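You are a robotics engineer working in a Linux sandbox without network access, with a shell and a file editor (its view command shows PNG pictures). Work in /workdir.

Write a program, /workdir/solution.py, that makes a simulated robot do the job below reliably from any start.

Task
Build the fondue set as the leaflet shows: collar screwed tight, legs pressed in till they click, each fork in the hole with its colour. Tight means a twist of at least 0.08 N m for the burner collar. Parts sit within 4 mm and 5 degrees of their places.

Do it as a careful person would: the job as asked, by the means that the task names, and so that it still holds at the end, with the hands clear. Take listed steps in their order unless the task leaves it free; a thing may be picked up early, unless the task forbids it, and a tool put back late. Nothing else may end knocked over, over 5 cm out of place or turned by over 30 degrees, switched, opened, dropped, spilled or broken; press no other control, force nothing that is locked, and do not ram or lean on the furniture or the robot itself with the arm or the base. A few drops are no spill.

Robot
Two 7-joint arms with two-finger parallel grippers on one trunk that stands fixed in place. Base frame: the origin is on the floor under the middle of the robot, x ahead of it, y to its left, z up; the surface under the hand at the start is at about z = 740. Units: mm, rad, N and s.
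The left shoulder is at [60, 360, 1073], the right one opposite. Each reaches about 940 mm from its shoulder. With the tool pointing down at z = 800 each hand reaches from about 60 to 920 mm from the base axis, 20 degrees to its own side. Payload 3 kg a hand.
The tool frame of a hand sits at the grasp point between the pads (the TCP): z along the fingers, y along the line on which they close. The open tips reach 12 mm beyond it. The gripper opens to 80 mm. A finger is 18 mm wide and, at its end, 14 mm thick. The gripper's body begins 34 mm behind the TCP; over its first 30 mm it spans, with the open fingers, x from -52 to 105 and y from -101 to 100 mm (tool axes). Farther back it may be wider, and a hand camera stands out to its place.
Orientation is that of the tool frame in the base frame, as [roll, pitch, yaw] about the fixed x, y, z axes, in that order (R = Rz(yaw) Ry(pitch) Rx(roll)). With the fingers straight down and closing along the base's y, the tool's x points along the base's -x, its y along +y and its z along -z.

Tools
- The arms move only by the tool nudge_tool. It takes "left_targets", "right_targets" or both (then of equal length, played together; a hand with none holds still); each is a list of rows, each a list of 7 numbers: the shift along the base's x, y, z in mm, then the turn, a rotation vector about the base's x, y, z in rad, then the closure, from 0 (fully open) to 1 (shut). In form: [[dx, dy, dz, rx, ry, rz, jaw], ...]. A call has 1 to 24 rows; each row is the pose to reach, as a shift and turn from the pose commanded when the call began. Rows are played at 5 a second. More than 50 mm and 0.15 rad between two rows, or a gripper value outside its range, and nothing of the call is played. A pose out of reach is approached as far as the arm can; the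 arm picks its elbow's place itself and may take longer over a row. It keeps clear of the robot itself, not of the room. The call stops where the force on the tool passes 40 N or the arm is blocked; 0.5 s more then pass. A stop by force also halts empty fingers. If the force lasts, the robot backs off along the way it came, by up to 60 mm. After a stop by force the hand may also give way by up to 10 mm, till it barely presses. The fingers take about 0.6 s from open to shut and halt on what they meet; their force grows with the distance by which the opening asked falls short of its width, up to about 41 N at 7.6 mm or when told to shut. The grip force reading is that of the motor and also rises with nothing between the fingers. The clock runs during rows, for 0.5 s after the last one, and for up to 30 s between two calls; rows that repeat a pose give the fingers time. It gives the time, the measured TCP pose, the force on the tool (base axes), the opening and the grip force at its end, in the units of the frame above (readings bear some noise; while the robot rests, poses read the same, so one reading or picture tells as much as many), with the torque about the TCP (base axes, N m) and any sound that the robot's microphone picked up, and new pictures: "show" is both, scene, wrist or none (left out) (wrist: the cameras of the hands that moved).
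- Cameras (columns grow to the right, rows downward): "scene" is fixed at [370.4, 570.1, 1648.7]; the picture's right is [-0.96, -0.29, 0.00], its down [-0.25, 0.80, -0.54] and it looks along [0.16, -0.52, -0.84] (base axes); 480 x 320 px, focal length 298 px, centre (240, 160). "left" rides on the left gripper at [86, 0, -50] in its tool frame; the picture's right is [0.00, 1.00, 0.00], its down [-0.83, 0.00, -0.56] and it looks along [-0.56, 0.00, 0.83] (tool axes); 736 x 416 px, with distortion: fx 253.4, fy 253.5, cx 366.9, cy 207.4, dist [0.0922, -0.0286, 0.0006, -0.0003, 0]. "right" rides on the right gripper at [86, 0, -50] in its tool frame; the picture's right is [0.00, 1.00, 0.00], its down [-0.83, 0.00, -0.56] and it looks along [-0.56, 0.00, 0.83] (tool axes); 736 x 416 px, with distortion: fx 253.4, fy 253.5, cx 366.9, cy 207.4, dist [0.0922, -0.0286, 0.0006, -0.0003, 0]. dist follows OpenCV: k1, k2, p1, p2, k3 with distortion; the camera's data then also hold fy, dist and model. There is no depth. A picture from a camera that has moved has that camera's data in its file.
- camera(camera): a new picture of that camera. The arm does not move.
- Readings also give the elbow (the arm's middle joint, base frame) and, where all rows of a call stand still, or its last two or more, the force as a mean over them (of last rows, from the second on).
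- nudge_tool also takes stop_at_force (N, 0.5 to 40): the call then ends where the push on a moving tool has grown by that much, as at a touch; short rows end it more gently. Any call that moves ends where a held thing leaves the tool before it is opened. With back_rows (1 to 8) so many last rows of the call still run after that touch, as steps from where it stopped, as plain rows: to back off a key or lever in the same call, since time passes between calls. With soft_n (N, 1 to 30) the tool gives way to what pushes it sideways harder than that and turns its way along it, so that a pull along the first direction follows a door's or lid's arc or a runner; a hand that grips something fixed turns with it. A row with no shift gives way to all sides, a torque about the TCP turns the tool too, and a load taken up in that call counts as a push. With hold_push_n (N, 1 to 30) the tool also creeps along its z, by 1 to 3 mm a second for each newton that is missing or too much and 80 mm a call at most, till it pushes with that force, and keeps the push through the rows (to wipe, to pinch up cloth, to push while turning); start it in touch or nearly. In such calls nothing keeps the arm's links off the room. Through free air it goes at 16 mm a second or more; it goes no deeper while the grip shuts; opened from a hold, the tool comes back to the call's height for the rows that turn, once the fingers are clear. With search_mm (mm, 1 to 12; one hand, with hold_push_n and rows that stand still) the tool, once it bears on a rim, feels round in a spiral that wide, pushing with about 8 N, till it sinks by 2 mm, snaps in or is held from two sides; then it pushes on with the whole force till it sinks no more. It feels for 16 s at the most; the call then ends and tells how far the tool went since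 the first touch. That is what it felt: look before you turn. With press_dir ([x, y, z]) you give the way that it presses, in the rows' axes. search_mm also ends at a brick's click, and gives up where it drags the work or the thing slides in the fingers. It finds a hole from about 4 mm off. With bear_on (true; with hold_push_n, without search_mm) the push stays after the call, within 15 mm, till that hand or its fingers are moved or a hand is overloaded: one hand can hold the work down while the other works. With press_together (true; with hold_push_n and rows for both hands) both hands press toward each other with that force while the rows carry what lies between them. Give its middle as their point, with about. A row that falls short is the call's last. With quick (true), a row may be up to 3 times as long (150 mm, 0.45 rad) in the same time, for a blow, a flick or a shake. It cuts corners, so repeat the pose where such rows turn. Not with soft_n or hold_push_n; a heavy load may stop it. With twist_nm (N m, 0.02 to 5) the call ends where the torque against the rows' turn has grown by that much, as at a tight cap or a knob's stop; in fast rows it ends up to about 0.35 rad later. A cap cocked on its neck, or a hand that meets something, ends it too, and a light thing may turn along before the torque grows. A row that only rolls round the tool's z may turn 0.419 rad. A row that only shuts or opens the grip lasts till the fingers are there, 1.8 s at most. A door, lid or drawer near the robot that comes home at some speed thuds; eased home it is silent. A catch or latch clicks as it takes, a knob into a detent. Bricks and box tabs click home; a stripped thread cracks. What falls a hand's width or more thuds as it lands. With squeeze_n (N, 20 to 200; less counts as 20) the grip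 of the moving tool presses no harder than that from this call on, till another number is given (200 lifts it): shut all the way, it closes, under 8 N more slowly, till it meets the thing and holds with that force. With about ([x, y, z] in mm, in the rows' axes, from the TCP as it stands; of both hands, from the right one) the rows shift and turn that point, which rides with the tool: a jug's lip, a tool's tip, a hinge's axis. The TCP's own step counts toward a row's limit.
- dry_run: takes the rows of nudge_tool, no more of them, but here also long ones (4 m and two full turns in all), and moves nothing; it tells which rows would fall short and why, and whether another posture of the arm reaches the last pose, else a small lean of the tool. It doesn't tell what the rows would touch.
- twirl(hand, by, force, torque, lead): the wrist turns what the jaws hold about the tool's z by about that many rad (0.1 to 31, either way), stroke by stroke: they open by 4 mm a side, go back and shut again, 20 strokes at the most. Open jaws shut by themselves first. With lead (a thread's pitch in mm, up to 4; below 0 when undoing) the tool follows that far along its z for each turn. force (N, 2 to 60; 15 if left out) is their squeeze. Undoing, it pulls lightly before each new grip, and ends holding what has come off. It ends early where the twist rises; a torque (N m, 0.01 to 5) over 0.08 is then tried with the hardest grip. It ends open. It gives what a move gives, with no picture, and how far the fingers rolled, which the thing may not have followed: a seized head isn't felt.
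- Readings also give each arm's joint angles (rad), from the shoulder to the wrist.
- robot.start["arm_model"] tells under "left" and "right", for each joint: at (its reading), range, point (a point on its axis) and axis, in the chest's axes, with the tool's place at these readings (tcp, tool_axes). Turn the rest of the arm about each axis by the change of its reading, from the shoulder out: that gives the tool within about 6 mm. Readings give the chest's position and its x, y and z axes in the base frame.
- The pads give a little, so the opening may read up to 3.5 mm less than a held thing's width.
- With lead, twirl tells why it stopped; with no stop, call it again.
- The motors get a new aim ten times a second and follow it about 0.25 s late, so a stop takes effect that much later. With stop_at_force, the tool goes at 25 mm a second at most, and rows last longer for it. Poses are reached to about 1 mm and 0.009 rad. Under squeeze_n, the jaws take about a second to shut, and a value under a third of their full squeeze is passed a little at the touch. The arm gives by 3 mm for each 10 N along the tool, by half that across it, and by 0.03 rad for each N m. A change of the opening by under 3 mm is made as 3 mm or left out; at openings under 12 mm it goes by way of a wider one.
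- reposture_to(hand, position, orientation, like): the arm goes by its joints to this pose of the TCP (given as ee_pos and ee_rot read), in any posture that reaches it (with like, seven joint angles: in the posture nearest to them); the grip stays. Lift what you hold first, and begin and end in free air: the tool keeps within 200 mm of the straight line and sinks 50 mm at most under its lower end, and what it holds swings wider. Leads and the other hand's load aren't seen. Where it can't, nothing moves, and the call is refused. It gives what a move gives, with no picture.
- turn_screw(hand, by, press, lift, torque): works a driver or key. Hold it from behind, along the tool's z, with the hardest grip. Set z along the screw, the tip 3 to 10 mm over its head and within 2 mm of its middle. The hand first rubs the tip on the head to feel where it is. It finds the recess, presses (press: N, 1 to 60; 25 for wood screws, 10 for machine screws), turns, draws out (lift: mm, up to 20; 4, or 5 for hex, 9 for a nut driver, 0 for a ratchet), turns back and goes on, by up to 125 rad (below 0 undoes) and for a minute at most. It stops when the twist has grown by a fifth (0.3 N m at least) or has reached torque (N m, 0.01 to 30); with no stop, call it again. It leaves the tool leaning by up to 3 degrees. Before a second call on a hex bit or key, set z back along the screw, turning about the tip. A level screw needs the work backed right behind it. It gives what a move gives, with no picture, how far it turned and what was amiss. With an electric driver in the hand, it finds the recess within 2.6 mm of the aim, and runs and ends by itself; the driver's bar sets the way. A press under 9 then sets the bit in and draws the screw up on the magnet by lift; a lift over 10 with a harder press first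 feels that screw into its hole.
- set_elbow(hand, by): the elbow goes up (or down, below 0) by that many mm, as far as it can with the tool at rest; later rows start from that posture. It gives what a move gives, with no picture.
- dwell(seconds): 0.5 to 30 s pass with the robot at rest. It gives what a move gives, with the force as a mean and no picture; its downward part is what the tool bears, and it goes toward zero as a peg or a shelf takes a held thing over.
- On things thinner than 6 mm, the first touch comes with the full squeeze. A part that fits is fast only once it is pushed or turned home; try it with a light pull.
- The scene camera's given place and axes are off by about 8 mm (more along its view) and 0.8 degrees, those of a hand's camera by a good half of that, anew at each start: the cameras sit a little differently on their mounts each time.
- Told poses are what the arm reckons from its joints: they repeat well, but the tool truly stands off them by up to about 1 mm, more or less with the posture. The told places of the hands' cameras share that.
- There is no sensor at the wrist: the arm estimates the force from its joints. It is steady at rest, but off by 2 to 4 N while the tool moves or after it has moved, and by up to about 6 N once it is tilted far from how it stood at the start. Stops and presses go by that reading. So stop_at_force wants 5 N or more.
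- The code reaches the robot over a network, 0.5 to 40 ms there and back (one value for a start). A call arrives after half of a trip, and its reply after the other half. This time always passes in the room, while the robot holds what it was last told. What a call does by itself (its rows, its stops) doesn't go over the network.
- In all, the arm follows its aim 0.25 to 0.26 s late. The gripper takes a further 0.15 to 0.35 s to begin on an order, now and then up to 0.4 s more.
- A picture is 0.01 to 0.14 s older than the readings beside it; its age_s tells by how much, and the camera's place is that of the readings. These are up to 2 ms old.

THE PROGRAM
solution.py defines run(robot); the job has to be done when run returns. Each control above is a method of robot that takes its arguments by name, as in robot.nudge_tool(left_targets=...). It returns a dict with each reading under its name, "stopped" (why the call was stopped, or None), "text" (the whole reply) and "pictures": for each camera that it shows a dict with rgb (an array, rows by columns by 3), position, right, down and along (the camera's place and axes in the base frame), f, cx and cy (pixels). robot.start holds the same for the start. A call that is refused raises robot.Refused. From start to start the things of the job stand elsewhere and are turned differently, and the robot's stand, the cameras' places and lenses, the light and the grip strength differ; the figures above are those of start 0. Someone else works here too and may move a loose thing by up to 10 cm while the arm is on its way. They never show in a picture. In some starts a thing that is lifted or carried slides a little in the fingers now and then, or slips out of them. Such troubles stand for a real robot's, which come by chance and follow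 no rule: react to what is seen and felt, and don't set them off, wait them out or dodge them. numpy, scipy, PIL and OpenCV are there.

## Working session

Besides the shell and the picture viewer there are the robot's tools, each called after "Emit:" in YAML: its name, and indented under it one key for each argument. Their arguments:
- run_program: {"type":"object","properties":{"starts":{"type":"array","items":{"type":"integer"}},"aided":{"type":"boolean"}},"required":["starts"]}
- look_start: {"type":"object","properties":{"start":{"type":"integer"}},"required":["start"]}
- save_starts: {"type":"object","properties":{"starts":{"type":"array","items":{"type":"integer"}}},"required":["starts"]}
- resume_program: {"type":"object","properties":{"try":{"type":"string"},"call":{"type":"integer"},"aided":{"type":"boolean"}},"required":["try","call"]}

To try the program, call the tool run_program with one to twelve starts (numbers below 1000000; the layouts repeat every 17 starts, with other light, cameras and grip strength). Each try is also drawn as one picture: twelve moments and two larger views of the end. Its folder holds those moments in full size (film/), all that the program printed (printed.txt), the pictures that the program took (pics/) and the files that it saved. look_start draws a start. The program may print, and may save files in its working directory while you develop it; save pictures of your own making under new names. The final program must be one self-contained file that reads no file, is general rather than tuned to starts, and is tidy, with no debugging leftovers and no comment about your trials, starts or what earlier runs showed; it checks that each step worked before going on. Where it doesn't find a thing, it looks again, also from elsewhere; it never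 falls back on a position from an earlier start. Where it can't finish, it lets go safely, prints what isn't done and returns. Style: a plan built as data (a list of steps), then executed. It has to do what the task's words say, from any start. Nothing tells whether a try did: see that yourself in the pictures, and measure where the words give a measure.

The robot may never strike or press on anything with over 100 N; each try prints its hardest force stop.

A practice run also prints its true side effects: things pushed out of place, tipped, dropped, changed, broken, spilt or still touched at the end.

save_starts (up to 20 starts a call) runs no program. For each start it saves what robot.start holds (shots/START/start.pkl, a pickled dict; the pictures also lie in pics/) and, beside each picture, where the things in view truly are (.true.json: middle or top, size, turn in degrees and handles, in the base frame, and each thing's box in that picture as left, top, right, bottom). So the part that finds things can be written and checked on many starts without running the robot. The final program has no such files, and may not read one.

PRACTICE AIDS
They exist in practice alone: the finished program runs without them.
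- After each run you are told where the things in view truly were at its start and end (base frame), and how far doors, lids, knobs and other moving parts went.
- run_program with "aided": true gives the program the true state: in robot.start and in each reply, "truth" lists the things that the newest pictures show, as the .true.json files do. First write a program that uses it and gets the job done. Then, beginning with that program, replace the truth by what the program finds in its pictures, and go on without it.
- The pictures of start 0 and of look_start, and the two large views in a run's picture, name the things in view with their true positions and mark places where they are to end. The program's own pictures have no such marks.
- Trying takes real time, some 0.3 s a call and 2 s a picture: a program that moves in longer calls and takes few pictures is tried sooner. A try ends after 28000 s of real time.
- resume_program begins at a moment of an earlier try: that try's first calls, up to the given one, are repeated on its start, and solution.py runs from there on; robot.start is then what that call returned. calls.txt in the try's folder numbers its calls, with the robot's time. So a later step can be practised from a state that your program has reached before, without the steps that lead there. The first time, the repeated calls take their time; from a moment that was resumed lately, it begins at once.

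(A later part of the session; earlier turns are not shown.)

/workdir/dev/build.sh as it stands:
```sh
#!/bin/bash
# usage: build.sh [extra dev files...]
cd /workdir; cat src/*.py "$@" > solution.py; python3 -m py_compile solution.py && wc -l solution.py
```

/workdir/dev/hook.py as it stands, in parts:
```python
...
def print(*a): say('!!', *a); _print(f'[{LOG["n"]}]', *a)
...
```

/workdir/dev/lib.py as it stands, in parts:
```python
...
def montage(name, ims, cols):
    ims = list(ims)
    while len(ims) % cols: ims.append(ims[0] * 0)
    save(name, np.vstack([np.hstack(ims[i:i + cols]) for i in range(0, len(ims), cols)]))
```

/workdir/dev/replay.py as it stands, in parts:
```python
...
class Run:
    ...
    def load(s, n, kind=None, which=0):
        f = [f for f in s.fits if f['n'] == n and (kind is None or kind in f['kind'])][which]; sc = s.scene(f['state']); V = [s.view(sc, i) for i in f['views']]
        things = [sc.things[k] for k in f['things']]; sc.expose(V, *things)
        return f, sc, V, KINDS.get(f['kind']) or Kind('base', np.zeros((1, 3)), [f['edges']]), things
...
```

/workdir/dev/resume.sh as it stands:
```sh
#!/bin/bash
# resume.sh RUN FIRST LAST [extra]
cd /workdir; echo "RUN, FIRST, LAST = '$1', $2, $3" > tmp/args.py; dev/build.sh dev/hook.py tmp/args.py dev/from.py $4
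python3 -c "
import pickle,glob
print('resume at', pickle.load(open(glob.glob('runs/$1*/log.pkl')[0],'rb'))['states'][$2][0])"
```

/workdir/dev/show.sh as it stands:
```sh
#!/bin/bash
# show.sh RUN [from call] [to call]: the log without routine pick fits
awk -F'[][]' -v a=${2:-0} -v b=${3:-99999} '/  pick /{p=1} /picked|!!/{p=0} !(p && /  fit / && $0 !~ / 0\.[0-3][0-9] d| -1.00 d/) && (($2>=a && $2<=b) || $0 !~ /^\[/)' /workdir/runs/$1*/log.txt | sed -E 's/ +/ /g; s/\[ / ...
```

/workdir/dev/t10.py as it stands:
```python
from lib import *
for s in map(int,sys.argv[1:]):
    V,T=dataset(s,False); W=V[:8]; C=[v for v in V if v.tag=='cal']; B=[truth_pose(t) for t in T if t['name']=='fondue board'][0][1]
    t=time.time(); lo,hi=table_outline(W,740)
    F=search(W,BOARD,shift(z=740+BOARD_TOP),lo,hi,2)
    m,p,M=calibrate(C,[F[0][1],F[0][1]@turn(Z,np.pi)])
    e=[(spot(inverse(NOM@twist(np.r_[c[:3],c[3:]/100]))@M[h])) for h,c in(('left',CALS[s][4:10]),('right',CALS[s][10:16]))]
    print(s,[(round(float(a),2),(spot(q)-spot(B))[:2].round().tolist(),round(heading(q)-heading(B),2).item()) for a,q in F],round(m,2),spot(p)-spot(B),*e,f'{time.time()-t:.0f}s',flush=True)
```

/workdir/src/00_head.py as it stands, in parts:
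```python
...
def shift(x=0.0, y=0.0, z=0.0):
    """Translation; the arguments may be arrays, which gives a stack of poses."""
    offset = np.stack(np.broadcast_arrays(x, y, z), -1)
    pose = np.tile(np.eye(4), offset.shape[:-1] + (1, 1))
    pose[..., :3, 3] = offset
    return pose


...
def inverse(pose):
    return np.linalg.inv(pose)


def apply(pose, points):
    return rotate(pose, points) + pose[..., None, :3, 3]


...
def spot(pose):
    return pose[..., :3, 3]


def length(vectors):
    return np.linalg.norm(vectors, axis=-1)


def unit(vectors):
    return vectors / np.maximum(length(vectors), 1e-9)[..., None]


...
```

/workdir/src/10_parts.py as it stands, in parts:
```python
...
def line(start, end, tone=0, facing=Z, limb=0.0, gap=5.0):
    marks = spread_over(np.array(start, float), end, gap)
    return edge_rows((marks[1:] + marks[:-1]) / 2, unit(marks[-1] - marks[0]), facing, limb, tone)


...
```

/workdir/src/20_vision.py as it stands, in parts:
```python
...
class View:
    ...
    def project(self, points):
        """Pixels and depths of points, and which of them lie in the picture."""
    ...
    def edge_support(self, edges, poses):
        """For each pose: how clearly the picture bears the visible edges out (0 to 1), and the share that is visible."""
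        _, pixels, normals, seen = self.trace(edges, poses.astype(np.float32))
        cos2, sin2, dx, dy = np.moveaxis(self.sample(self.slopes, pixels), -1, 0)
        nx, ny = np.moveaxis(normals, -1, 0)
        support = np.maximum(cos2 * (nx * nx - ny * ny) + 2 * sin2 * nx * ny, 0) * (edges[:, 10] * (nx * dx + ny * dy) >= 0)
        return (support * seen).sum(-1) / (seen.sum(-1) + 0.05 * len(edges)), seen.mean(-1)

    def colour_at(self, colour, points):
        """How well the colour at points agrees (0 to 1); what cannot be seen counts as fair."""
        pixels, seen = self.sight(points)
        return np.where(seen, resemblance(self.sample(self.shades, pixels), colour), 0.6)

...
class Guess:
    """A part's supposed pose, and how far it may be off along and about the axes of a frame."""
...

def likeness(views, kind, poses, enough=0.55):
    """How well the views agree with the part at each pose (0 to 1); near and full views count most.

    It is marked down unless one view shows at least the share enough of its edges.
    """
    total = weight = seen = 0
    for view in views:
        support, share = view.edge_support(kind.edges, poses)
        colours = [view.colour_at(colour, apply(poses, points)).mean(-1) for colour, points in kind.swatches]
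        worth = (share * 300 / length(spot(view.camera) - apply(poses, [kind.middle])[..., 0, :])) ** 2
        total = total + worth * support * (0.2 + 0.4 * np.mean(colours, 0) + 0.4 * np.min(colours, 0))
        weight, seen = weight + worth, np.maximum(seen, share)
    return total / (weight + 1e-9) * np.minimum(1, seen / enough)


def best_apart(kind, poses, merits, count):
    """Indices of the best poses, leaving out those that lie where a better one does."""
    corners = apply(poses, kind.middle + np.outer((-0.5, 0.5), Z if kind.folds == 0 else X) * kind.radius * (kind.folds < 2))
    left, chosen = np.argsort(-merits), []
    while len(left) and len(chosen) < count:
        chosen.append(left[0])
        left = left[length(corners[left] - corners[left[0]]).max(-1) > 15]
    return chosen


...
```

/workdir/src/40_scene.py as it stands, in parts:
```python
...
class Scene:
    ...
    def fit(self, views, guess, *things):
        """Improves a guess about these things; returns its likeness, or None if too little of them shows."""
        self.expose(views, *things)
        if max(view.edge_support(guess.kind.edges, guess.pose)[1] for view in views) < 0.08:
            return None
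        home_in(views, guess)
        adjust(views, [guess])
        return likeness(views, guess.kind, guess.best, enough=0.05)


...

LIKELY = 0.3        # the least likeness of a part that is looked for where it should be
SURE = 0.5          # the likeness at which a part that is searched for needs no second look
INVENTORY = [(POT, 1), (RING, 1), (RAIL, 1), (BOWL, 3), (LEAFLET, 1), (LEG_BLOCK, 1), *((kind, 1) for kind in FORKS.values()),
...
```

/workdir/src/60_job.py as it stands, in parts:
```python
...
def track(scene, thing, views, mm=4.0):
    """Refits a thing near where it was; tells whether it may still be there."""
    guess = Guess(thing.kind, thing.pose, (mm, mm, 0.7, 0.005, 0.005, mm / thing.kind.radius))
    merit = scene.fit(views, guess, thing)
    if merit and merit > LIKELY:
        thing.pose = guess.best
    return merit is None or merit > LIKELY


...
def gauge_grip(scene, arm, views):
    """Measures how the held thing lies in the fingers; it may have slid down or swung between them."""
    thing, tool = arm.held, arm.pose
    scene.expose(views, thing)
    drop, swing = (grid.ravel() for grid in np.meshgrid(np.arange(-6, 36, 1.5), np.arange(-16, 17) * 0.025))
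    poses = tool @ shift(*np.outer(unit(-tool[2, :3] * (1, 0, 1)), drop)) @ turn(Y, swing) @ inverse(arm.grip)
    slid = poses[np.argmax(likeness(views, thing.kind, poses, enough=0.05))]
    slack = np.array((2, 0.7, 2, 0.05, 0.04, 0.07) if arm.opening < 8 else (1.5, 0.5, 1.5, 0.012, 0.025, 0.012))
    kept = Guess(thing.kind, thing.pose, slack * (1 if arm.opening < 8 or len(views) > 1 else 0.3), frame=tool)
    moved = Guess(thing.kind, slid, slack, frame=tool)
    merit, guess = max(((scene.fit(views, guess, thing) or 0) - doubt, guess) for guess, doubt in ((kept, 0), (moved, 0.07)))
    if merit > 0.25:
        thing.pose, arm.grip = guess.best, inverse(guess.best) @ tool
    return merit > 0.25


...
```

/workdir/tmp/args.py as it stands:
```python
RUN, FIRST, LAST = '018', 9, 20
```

```bash
cd /workdir; python3 - <<'E'
p='src/20_vision.py'; s=open(p).read()
a=s.index('def likeness('); b=s.index('def best_apart')
s=s[:a]+'''def likeness(views, kind, poses, close=False):
    """How well the views agree with the part at each pose (0 to 1); near and full views count most.

    In close views, with the hand's shadow on it, colour counts for less and a glimpse of the part will do.
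    """
    total = weight = seen = 0
    for view in views:
        support, share = view.edge_support(kind.edges, poses)
        colours = [view.colour_at(colour, apply(poses, points)).mean(-1) for colour, points in kind.swatches]
        tint = 0.7 + 0.3 * np.mean(colours, 0) if close else 0.2 + 0.4 * np.mean(colours, 0) + 0.4 * np.min(colours, 0)
        worth = (share * 300 / length(spot(view.camera) - apply(poses, [kind.middle])[..., 0, :])) ** 2
        total, weight, seen = total + worth * support * tint, weight + worth, np.maximum(seen, share)
    return total / (weight + 1e-9) * np.minimum(1, seen / (0.05 if close else 0.55))


'''+s[b:]
s=s.replace("(seen.sum(-1) + 0.05 * len(edges))","(seen.sum(-1) + min(5, 0.05 * len(edges)))")
open(p,'w').write(s)
for p in ('src/40_scene.py','src/60_job.py'):
    s=open(p).read(); s=s.replace('enough=0.05','close=True').replace('[1] for view in views) < 0.08','[1] for view in views) < 0.05'); open(p,'w').write(s)
E
cat > dev/t22.py <<'E'
from replay import *
rng = np.random.default_rng(0); res = {}
for run in sys.argv[1:]:
    R = Run(run); done = set()
    for f in R.fits:
        if f['kind'] == 'base' or f['slack'][0] != 4 or f['n'] in done: continue
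        done.add(f['n'])
        try: f, sc, V, kind, th = R.load(f['n'], f['kind'], 0)
        except KeyError: continue
        g = Guess(kind, f['pose'], f['slack']); m = sc.fit(V, g, *th); fs = []
        for d in (15, 25, 50, 80):
            a = rng.uniform(0, 6.28); g2 = Guess(kind, shift(d * np.cos(a), d * np.sin(a)) @ g.best, f['slack']); x = sc.fit(V, g2, *th)
            if x is not None and length(spot(g2.best) - spot(g.best)) > 3: fs.append(x)
        res.setdefault(kind.name, []).append((m or -1, max(fs or [0])))
for k, v in res.items(): print(k, ' '.join(f'{100*a:.0f}/{100*b:.0f}' for a, b in v))
E
cd dev; export OMP_NUM_THREADS=1; (python3 t22.py 010 013 017 019 020 > ../tmp/o1 2>&1 &  python3 t10.py 0 1 2 3 4 5 6 7 8 9 10 11 12 13 14 15 16 > ../tmp/o2 2>&1; wait); cat ../tmp/o1 ../tmp/o2
```

```text
burner collar 76/18 79/22 81/20
snuffer 81/16 75/50 68/23
pickle bowl 75/20 73/15 62/20 73/21 66/13 63/22 79/36 62/17 52/8 81/12 74/9 58/19
stand leg 63/8 55/25 -100/28 69/61 69/65 73/70 66/23 75/22 86/17
pot ring 83/27 75/7 68/6
cheese pot 85/23 78/11 69/11
fork rail 80/40 71/24 55/20 81/19 71/30 55/21 80/24 69/32 53/18
0 [(0.4, [1.0, -3.0], 0.0), (0.27, [1.0, -4.0], -3.14)] 0.68 [-0.17  0.15 -0.21] [-0.1   0.2  -0.01] [-0.26 -0.21 -0.03] 8s
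1 [(0.34, [3.0, -2.0], -0.0), (0.22, [1.0, -4.0], -3.14)] 0.61 [-0.06  0.59  0.16] [-0.22  0.39 -0.05] [-0.33 -0.15 -0.05] 7s
2 [(0.55, [-1.0, 2.0], -0.0), (0.33, [-1.0, 2.0], 3.14)] 0.68 [ 0.19  0.62 -0.07] [0.07 0.17 0.04] [-0.02  0.03  0.03] 7s
3 [(0.54, [1.0, -2.0], 0.0), (0.36, [1.0, -1.0], -3.14)] 0.64 [0.5  0.98 0.62] [-0.22  0.34 -0.17] [-0.54 -0.52  0.1 ] 7s
4 [(0.5, [3.0, 3.0], -0.0), (0.33, [3.0, 3.0], 3.14)] 0.64 [-0.1  -0.47 -0.51] [-0.23 -0.05 -0.18] [-0.01  0.14 -0.05] 7s
5 [(0.39, [1.0, 5.0], 0.0), (0.27, [1.0, 5.0], 3.15)] 0.58 [0.4  0.58 0.18] [ 0.15 -0.03  0.02] [ 0.12 -0.07  0.02] 7s
6 [(0.54, [-2.0, 0.0], 0.01), (0.32, [-3.0, 0.0], -3.13)] 0.58 [-0.04  0.41  0.16] [-0.23  0.23 -0.02] [-0.29 -0.31  0.03] 8s
7 [(0.63, [-2.0, -3.0], 0.01), (0.38, [-2.0, -3.0], 3.15)] 0.68 [-0.51 -0.13 -0.74] [ 0.11 -0.02 -0.05] [ 0.07 -0.01  0.01] 8s
8 [(0.42, [-1.0, 6.0], 0.0), (0.29, [-2.0, 6.0], -3.14)] 0.6 [-0.64  0.03 -0.32] [-0.08  0.26  0.06] [-0.23 -0.12  0.06] 8s
9 [(0.35, [-3.0, -1.0], 0.01), (0.23, [-3.0, -0.0], -3.13)] 0.58 [0.2  0.22 0.38] [-0.01 -0.02  0.1 ] [0.01 0.27 0.14] 7s
10 [(0.44, [-1.0, 2.0], 0.0), (0.28, [-4.0, 1.0], -3.13)] 0.64 [-0.21 -0.11  0.23] [0.07 0.18 0.12] [0.05 0.03 0.17] 8s
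11 [(0.46, [-2.0, 2.0], -0.0), (0.3, [-1.0, 2.0], 3.14)] 0.62 [-0.24 -0.14  0.26] [ 0.18 -0.17  0.19] [0.14 0.11 0.15] 8s
12 [(0.61, [2.0, 4.0], -0.01), (0.38, [2.0, 4.0], 3.14)] 0.65 [0.39 0.34 0.1 ] [ 0.06  0.08 -0.01] [-0.06 -0.15 -0.02] 7s
13 [(0.46, [1.0, 4.0], 0.0), (0.34, [1.0, 5.0], -3.14)] 0.69 [-0.55 -0.01 -0.39] [ 0.03 -0.04 -0.07] [ 0.28  0.2  -0.01] 7s
14 [(0.33, [-3.0, 13.0], -0.0), (0.23, [-2.0, 12.0], 3.15)] 0.64 [-0.26  0.21  0.24] [-0.19  0.06 -0.2 ] [-0.19 -0.18 -0.24] 7s
15 [(0.45, [1.0, -3.0], 0.0), (0.27, [-1.0, -3.0], -3.13)] 0.68 [-0.29  0.18  0.5 ] [0.21 0.06 0.29] [0.02 0.07 0.16] 7s
16 [(0.32, [-1.0, -0.0], 0.0), (0.23, [-1.0, 6.0], -3.14)] 0.67 [ 0.08  0.22 -0.3 ] [ 0.13 -0.36  0.04] [0.23 0.23 0.03] 7s
```

```bash
cd /workdir; python3 - <<'E'
p='src/60_job.py'; s=open(p).read()
s=s.replace("if merit and merit > LIKELY:","if merit and merit > PRESENT:").replace("merit is None or merit > LIKELY","merit is None or merit > PRESENT")
s=s.replace("if merit > 0.25:","if merit > PRESENT - 0.05:").replace("return merit > 0.25","return merit > PRESENT - 0.05")
open(p,'w').write(s)
p='src/40_scene.py'; s=open(p).read()
s=s.replace("LIKELY = 0.3        # the least likeness of a part that is looked for where it should be\n","LIKELY = 0.3        # the least likeness that is worth a closer look\nPRESENT = 0.42      # the least likeness, in close views, of a part that is where it should be\n")
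open(p,'w').write(s)
E
dev/resume.sh 020 13 16
```

```text
1603 solution.py
resume at 400
```

Emit:
resume_program:
  try: "020_start0"
  call: 400
  aided: true

```text
start 0: the program ran to its end; ended at 990 s after 78 calls; force stops 0; side effects: w fork white is still touched; picture: runs/021_start0/film.png
truly, at the start (base frame, mm): fondue board middle [667.0, -30.0, 761.0], turned -89.0 degrees; burner bowl middle [495.0, -261.0, 753.0], turned -99.0 degrees; fuel cup middle [461.0, -187.0, 756.0], turned -175.0 degrees; snuffer middle [471.0, -9.0, 753.0], turned -75.0 degrees; pot ring middle [518.0, -458.0, 748.0], turned -22.0 degrees; cheese pot middle [766.0, -388.0, 778.0], turned 90.0 degrees; fork rail middle [745.0, 340.0, 762.0], turned -177.0 degrees; red dipping fork middle [531.0, 318.0, 760.0], turned -95.0 degrees; yellow dipping fork middle [540.0, 420.0, 760.0], turned -95.0 degrees; green dipping fork middle [526.0, 250.0, 760.0], turned -95.0 degrees; blue dipping fork middle [537.0, 386.0, 760.0], turned -95.0 degrees; white dipping fork middle [529.0, 284.0, 760.0], turned -95.0 degrees; purple dipping fork middle [534.0, 352.0, 760.0], turned -95.0 degrees; pickle bowl middle [826.0, 214.0, 761.0], turned -136.0 degrees; pickle bowl middle [846.0, 87.0, 761.0], turned 131.0 degrees; pickle bowl middle [839.0, -168.0, 761.0], turned -43.0 degrees
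truly, at the end (base frame, mm): fondue board middle [667.0, -30.0, 761.0], turned -89.0 degrees; burner bowl middle [638.0, -31.0, 767.0], turned -90.0 degrees; pot ring middle [667.0, -30.0, 860.0], turned 1.0 degrees; cheese pot middle [706.0, -43.0, 898.0], turned 73.0 degrees; fork rail middle [665.0, 115.0, 788.0], turned -89.0 degrees; red dipping fork middle [532.0, 319.0, 760.0], turned -96.0 degrees; yellow dipping fork middle [541.0, 421.0, 760.0], turned -96.0 degrees; green dipping fork middle [525.0, 252.0, 760.0], turned -96.0 degrees; blue dipping fork middle [538.0, 387.0, 760.0], turned -96.0 degrees; white dipping fork middle [528.0, 285.0, 795.0], turned -96.0 degrees; purple dipping fork middle [737.0, 110.0, 873.0], turned 61.0 degrees; pickle bowl middle [603.0, -165.0, 775.0], turned -46.0 degrees; pickle bowl middle [668.0, -165.0, 775.0], turned 133.0 degrees; pickle bowl middle [735.0, -165.0, 775.0], turned 64.0 degrees; burner collar middle [667.0, -31.0, 787.0], turned -155.0 degrees; stand leg middle [622.0, -76.0, 809.0], turned -102.0 degrees
[478] white fork: the right arm finds no way
 arm, raised(hold.pose @ arm.grip, height), hold.posture)
  File "solution.py", line 966, in travel
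    up, across, down, joints = route(room, goal, posture)
  File "solution.py", line 957, in route
    raise Trouble(f"the {arm.name} arm finds no way")
<run_path>.Trouble: the right arm finds no way
```

```bash
cd /workdir; dev/show.sh 021 | head -60; ls runs/021_start0 runs/021_start0/film
```

```text
[401] dwell r {'seconds': 0.5} [379.7 -480.4 1079.4] F [-0.9 0.6 0.3] op 17.0 | 
[401] === 13 fork rail t=836 real=167
[401] pick left [745. 340. 762.] cost 4.1 grip [-85. 0. 38.] z [0.34 0. -0.94] q [-0.2 0.66 0.03 1.62 0.41 0.94 -1.94]
[413] picked: op 44.0 F [0.3 0.2 -2.5] M [0.23 0.11 0.05]
[413] insert
[417] fit fork rail x1 0.41 d [0.05 0.05 -0.05] [-0. -0. 0.]
[417] fit fork rail x1 0.43 d [0.31 0.27 -0.15] [-0.1 0.3 0.2]
[419] fit fork rail x1 0.51 d [0.07 0.05 -0.01] [-0. -0. 0.]
[419] fit fork rail x1 0.51 d [0.5 0.23 -0.12] [-0.1 0.8 0.1]
[419] fit board x1 0.55 d [-1.37 -0.75 0.05] [0.2 0.1 0. ]
[419] fit base x1 0.57 d [0.64 0.35 -0.02] [0. -0. 0.2]
[421] l {'stop_at_force': 7} [579.3 113.6 803.6] F [-0.2 0.8 -0.8] op 44.0 | stopped in row 11 
[421] inserted at [0.43 0.37 0.72] F [-0.2 0.8 -0.8]
[424] fit fork rail x1 0.69 d [0.81 0.2 0.19] [0.1 -0.2 0.1]
[424] === 14 purple fork t=882 real=216
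[424] pick left [535. 352. 760.] cost 2.1 grip [4. 0. 150.] z [-1. 0. -0.] q [0.01 0.07 -0. 2.62 -0. 0.45 -0.08]
[436] GRIP changed True [0.01 0.27 -3.13] [-0.03 -5.32 0.27] op 10.8
[436] picked: op 10.8 F [-0.3 0.1 -1.4] M [0.12 0.02 -0.09]
[436] insert
[440] fit purple fork x1 0.61 d [0.02 0.02 -0.02] [-0. 0. -0.]
[440] fit purple fork x1 0.62 d [0. 0.17 0.14] [0. 0.4 -0.2]
[450] fit purple fork x3 0.68 d [0.02 0.44 2.7 ] [-0. 4.7 -0.2]
[450] fit purple fork x3 0.67 d [-1.25 0.46 2.24] [-0. 0.8 -0.3]
[450] GRIP changed True [-0.18 0.51 2.77] [-0.13 4.7 -0.2 ] op 10.8
[450] fit board x3 0.58 d [1.41 0.37 -0.34] [0.1 -0.2 0. ]
[450] fit base x3 0.68 d [-0.72 -0.68 0.46] [-0. 0.1 0.3]
[460] fit purple fork x3 0.67 d [0.25 -0.05 -0.05] [0. -0. 0.2]
[460] fit purple fork x3 0.67 d [-0.01 0.11 0.11] [-0. -0. 0.2]
[460] fit board x3 0.57 d [0.1 0.44 -0.16] [0. -0.1 0. ]
[460] fit base x3 0.69 d [-0.75 -0.77 0.5 ] [-0. 0.2 0.2]
[462] inserted at [0.86 0.88 -10. ] F [1. -0.4 4. ]
[465] fit purple fork x1 0.57 d [2.88 -2.06 1.38] [2.5 3.8 0. ]
[465] === 15 white fork t=967 real=333
[465] pick right [529. 284. 760.] cost 2.4 grip [4. 0. 201.] z [-0.98 0. -0.17] q [1.13 0.85 -0.07 1.34 -0.13 0.89 1.26]
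[478] picked: op 10.8 F [-0.5 -0.5 1.6] M [0. -0.17 0.05]
[478] insert
[478] !! white fork: the right arm finds no way
[478] 37, in put_in
 seat = insert(scene, hold.arm, step)
 File "solution.py", line 1567, in g
 r = f(*a, **k)
 File "solution.py", line 1385, in insert
 goal = bring_over(scene, arm, scene.board.pose @ step.seat, step.entry + 45)
 File "solution.py", line 1345, in bring_over
 travel(scene, arm, raised(hold.pose @ arm.grip, height), hold.posture)
 File "solution.py", line 966, in travel
 up, across, down, joints = route(room, goal, posture)
 File "solution.py", line 957, in route
 raise Trouble(f"the {arm.name} arm finds no way")
<run_path>.Trouble: the right arm finds no way

[478] END t=990 real=358
runs/021_start0:
calls.txt
film
film.png
log.pkl
log.txt
pics
printed.txt
solution.py

runs/021_start0/film:
00_671s.png
01_707s.png
02_707s.png
03_745s.png
04_789s.png
05_831s.png
06_831s.png
07_876s.png
08_922s.png
09_972s.png
10_972s.png
11_990s.png
```

View /workdir/runs/021_start0/film.png

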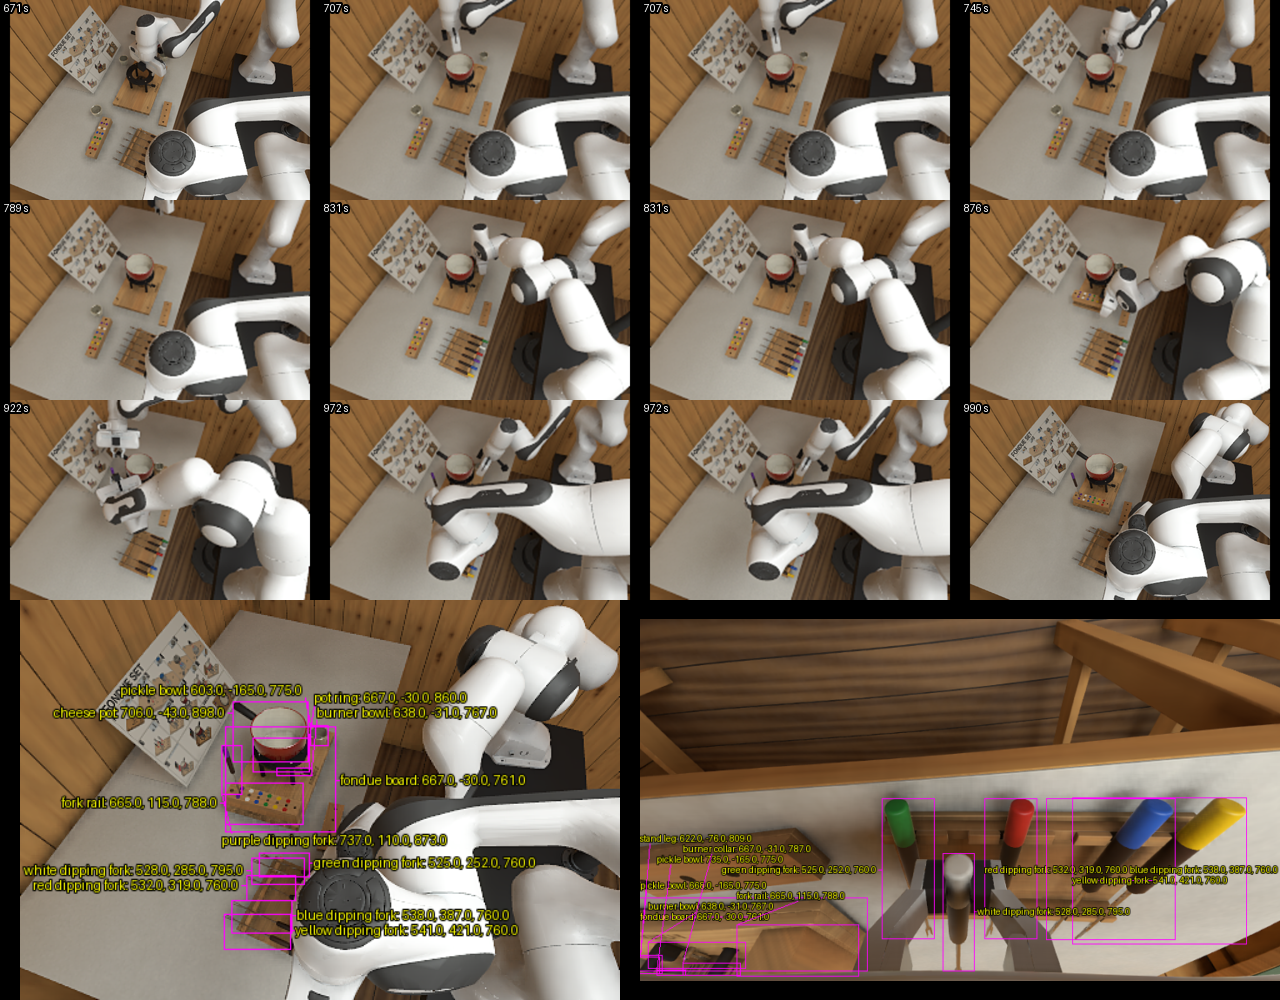

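```bash
cd /workdir; python3 - <<'E'
import pickle,glob
L=pickle.load(open('runs/021_start0/log.pkl','rb'))
for k,v in L['truth'].items():
    if 'purple' in k or 'rail' in k:
        last=None
        for n,t in v:
            s=(t['centre'],t['yaw'],t['tilt'])
            if s!=last: print(k,n,s)
            last=s
print(v[-1])
for n in range(17):
    lo,hi,_=pickle.load(open(f'tmp/world{n}.pkl','rb')); print(n,lo,hi,end='; ')
E
ALL=1 C=4 S=330 PAD=40 python3 dev/replay.py 021 460:fork 465 436 419:rail 419:base 424
```

```text
fork rail 401 ([745.0, 340.0, 762.0], -177.0, 0)
fork rail 411 ([745.0, 340.0, 763.0], -177.0, 0)
fork rail 412 ([745.0, 340.0, 798.0], -177.0, 0)
fork rail 414 ([756.0, 280.0, 818.0], -151.0, 15)
fork rail 415 ([743.0, 198.0, 826.0], -116.0, 15)
fork rail 416 ([666.0, 115.0, 848.0], -90.0, 0)
fork rail 418 ([666.0, 115.0, 811.0], -90.0, 0)
fork rail 420 ([664.0, 115.0, 808.0], -89.0, 0)
fork rail 421 ([665.0, 114.0, 789.0], -89.0, 0)
fork rail 422 ([665.0, 115.0, 788.0], -89.0, 0)
purple dipping fork 401 ([534.0, 352.0, 760.0], -95.0, 90)
purple dipping fork 434 ([534.0, 352.0, 760.0], -96.0, 90)
purple dipping fork 435 ([535.0, 352.0, 795.0], -96.0, 90)
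purple dipping fork 437 ([576.0, 321.0, 997.0], -74.0, 83)
purple dipping fork 438 ([660.0, 225.0, 973.0], 9.0, 44)
purple dipping fork 439 ([734.0, 110.0, 963.0], 58.0, 5)
purple dipping fork 441 ([734.0, 110.0, 925.0], 58.0, 5)
purple dipping fork 443 ([734.0, 111.0, 925.0], 58.0, 5)
purple dipping fork 444 ([734.0, 111.0, 926.0], 58.0, 5)
purple dipping fork 445 ([734.0, 110.0, 926.0], 58.0, 5)
purple dipping fork 448 ([734.0, 110.0, 926.0], 59.0, 5)
purple dipping fork 449 ([734.0, 111.0, 926.0], 59.0, 5)
purple dipping fork 451 ([730.0, 115.0, 925.0], 59.0, 0)
purple dipping fork 453 ([730.0, 115.0, 926.0], 59.0, 0)
purple dipping fork 459 ([730.0, 115.0, 926.0], 60.0, 0)
purple dipping fork 461 ([730.0, 115.0, 923.0], 60.0, 0)
purple dipping fork 462 ([730.0, 116.0, 874.0], 60.0, 0)
purple dipping fork 463 ([736.0, 115.0, 873.0], 61.0, 4)
purple dipping fork 464 ([737.0, 111.0, 873.0], 61.0, 5)
purple dipping fork 477 ([737.0, 110.0, 873.0], 61.0, 5)
(478, {'name': 'burner collar', 'centre': [667.0, -31.0, 787.0], 'size': [59.0, 56.0, 25.0], 'yaw': -155.0, 'tilt': 0, 'foot_top_z': [775.0, 800.0]})
0 [ 420. -745.] [1135.  650.]; 1 [ 325. -695.] [1035.  700.]; 2 [ 420. -695.] [1135.  700.]; 3 [ 420. -900.] [1140.  500.]; 4 [ 420. -795.] [1135.  600.]; 5 [ 420. -700.] [1135.  700.]; 6 [ 420. -795.] [1135.  600.]; 7 [ 420. -695.] [1135.  700.]; 8 [ 420. -845.] [1135.  550.]; 9 [ 335. -700.] [1035.  700.]; 10 [ 330. -695.] [1035.  700.]; 11 [ 420. -800.] [1135.  600.]; 12 [ 370. -750.] [1085.  650.]; 13 [ 420. -795.] [1135.  595.]; 14 [ 370. -745.] [1085.  650.]; 15 [ 420. -850.] [1135.  550.]; 16 [ 420. -795.] [1135.  600.]; 
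```

View /workdir/tmp/a.png

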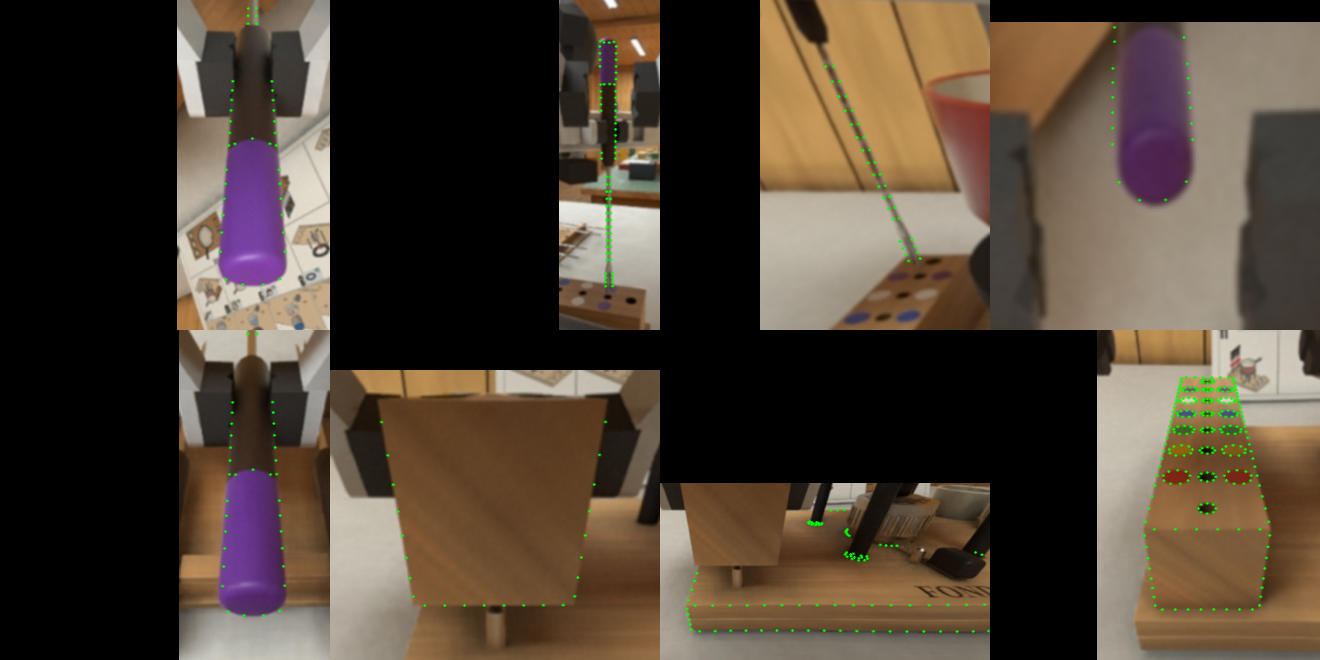

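```bash
cd /workdir; grep -E "fork x1" runs/021_start0/log.txt | head -30 | cut -c1-120; cat > dev/t23.py <<'E'
from replay import *
R = Run('021'); ims = []
for n, k in ((431, 'purple'), (433,'purple'), (436, 'purple'), (473, 'white'), (475, 'white'), (478, 'white')):
    try: f, sc, V, kind, th = R.load(n, k, 0)
    except IndexError: print('no', n); continue
    v = V[-1]; pose = f['best']; eye = apply(inverse(pose), [spot(v.camera)])[0]
    # unrolled picture: along z, across the radius as seen from the eye
    zs, rs = np.arange(222, 100, -.2), np.arange(-12, 12, .2); side = unit(np.cross(Z, eye))
    g = apply(pose, zs[None, :, None] * Z + rs[:, None, None] * side); u, _, ok = v.project(g)
    im = (cv2.remap(v.image, u.astype(np.float32), None, cv2.INTER_CUBIC) * ok[..., None] * 1.3).clip(0, 255).astype(np.uint8)
    im = cv2.resize(im, None, fx=2, fy=2)
    for z in range(220, 100, -10): cv2.line(im, (int((222 - z) * 10), 0), (int((222 - z) * 10), 12), (0, 255, 0)); cv2.putText(im, str(z), (int((222 - z) * 10), 24), 0, .4, (0, 255, 0))
    for r in (-6, 6): im[int((r + 12) * 10), ::6] = (0, 255, 0)
    print(n, eye); ims.append(im)
montage('a', ims, 1)
E
cd dev; python3 t23.py
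```

```text
[429]     fit purple fork x1 0.74 d [-0.92  0.15  0.02] [ 0.   0.  -0.2]
[429]     fit purple fork x1 0.74 d [-0.02  0.    0.02] [ 0.  0. -0.]
[431]     fit purple fork x1 0.69 d [ 0.05  0.02 -0.21] [-0.  -0.  -0.1]
[433]     fit purple fork x1 0.42 d [-0.    0.2  -0.01] [0. 0. 0.]
[436]     fit purple fork x1 0.47 d [-0.02  0.06  0.01] [-0.   0.   0.2]
[436]     fit purple fork x1 0.56 d [ 0.02  0.27 -0.13] [-0.   0.4  0.3]
[440]     fit purple fork x1 0.61 d [ 0.02  0.02 -0.02] [-0.  0. -0.]
[440]     fit purple fork x1 0.62 d [0.   0.17 0.14] [ 0.   0.4 -0.2]
[465]     fit purple fork x1 0.57 d [ 2.88 -2.06  1.38] [2.5 3.8 0. ]
[471]     fit white fork x1 0.62 d [-0.89  0.71 -0.08] [-0. -0. -0.]
[471]     fit white fork x1 0.62 d [ 0.02  0.01 -0.06] [-0. -0.  0.]
[473]     fit white fork x1 0.56 d [-0.11 -0.34 -0.07] [-0. -0. -0.]
[475]     fit white fork x1 0.51 d [-0.63 -0.    0.11] [ 0.  0. -0.]
[478]     fit white fork x1 0.57 d [0.02 0.   0.03] [ 0.  -0.   0.1]
[478]     fit white fork x1 0.65 d [-0.12  0.14  0.07] [0.  0.3 0.4]
431 [ 72.37  -0.99 237.49]
433 [ 46.37   0.68 237.12]
436 [ 46.42   0.43 237.1 ]
473 [ 75.76   1.97 299.  ]
475 [ 48.35   1.47 298.6 ]
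478 [ 48.66   1.39 299.25]
```

View /workdir/tmp/a.png

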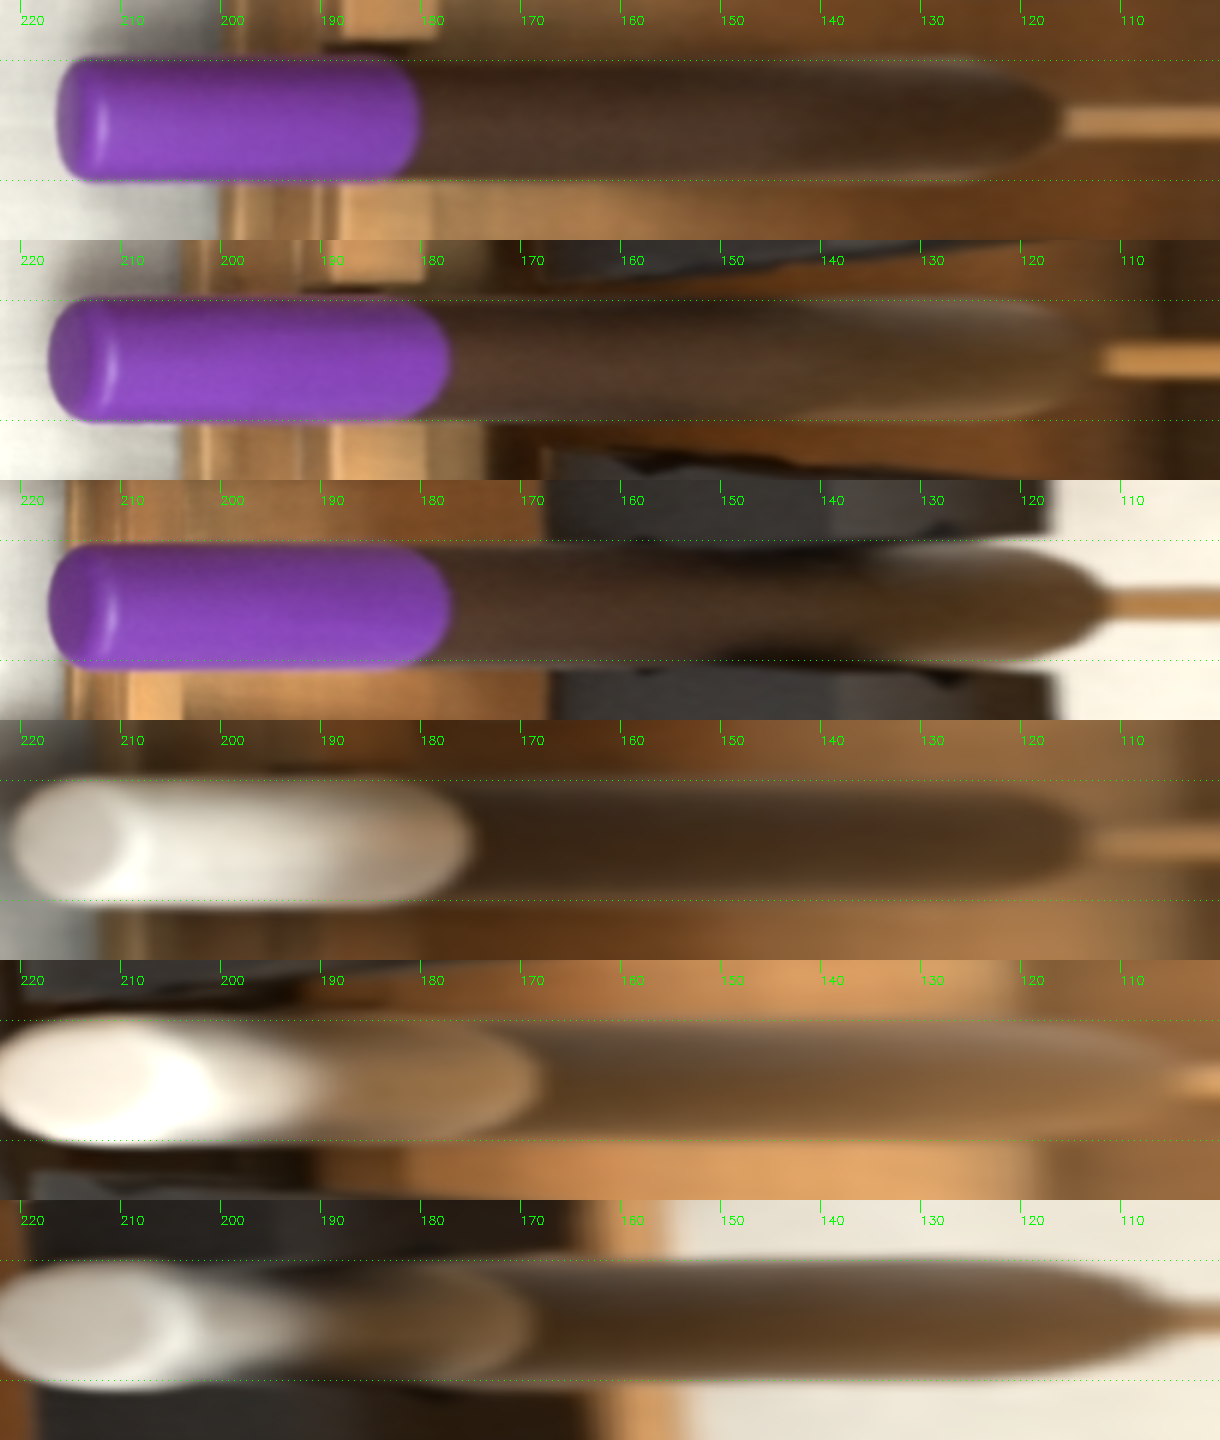

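```bash
cd /workdir; for d in runs/006_* runs/007_*; do echo $d $(stat -c %y $d/solution.py $d/data.pkl $d/film.png | cut -c12-19) $(tail -1 $d/calls.txt); done; grep -hE "picked|bowl x1|pot x1" runs/020*/log.txt runs/019*/log.txt | grep picked | cut -c1-100; grep -h "left the tool" runs/01[57]*/log.txt | cut -c1-400; grep -h "twirl" runs/01[23]*/log.txt | cut -c1-600; grep -h hold_push runs/017*/log.txt | cut -c1-500 | head -3; df -h /workdir | tail -1; du -sh runs
```

```text
runs/006_start0 05:19:30 05:20:08 00:00:00 26 42.2 s nudge_tool
runs/006_start1 05:19:16 05:19:54 00:00:00 26 42.0 s nudge_tool
runs/006_start2 05:19:15 05:19:54 00:00:00 26 41.9 s nudge_tool
runs/006_start3 05:19:30 05:20:09 00:00:00 26 42.7 s nudge_tool
runs/006_start4 05:19:28 05:20:07 00:00:00 26 43.3 s nudge_tool
runs/006_start5 05:19:14 05:19:51 00:00:00 26 42.0 s nudge_tool
runs/006_start6 05:19:30 05:20:09 00:00:00 26 43.6 s nudge_tool
runs/006_start7 05:19:15 05:19:55 00:00:00 26 44.0 s nudge_tool
runs/006_start8 05:19:43 05:20:19 00:00:00 26 42.5 s nudge_tool
runs/007_start10 05:20:50 05:21:26 00:00:00 24 41.9 s nudge_tool
runs/007_start11 05:21:04 05:21:39 00:00:00 24 44.3 s nudge_tool
runs/007_start12 05:20:51 05:21:25 00:00:00 24 41.2 s nudge_tool
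runs/007_start13 05:21:04 05:21:39 00:00:00 24 43.8 s nudge_tool
runs/007_start14 05:20:51 05:21:26 00:00:00 24 42.2 s nudge_tool
runs/007_start15 05:20:50 05:21:26 00:00:00 24 43.7 s nudge_tool
runs/007_start16 05:21:02 05:21:36 00:00:00 24 44.0 s nudge_tool
runs/007_start9 05:21:04 05:21:38 00:00:00 24 43.3 s nudge_tool
[321]   picked: op 4.3 F [ 1.1  0.  -6.7] M [-0.24 -0.1  -0.06]
[342]   picked: op 54.5 F [-0.7  1.3  0.7] M [-0.22 -0.08 -0.12]
[364]   picked: op 5.1 F [ 0.7 -1.  -0.8] M [0.05 0.04 0.07]
[388]   picked: op 52.9 F [ 0.   0.7 -2.1] M [ 0.01  0.12 -0.26]
[300]    r {} [ 560.1 -158.8  921.1] F [ 0.7 -2.4 -0.6] op 0.0 | stopped in row 6 (right hand): the held thing left the tool; the commanded pose is now the measured one
[131]   twirl r {'by': 22, 'force': 20, 'torque': 0.15, 'lead': 3} [667.1 -30.  801.8] F [-0.2  0.   1.4] op 71.0 | fingers rolled: 9.512 / strokes: 6 / stopped: the twist at the wrist rose to the torque asked for
[278]    l {'hold_push_n': 8, 'search_mm': 5, 'press_dir': [0, 0, -1]} [622.9 -70.5 835.4] F [-4.5 -4.7  9.6] op 12.7 | the left tool went since the first touch: [0.9, 5.7, -1.5]
[279]    l {'hold_push_n': 30} [623.3 -73.1 834.2] F [-9.6 -0.5 28.7] op 12.7 | heard: snap
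/dev/vda        252G  2.2G   79G   3% /
777M	runs
```

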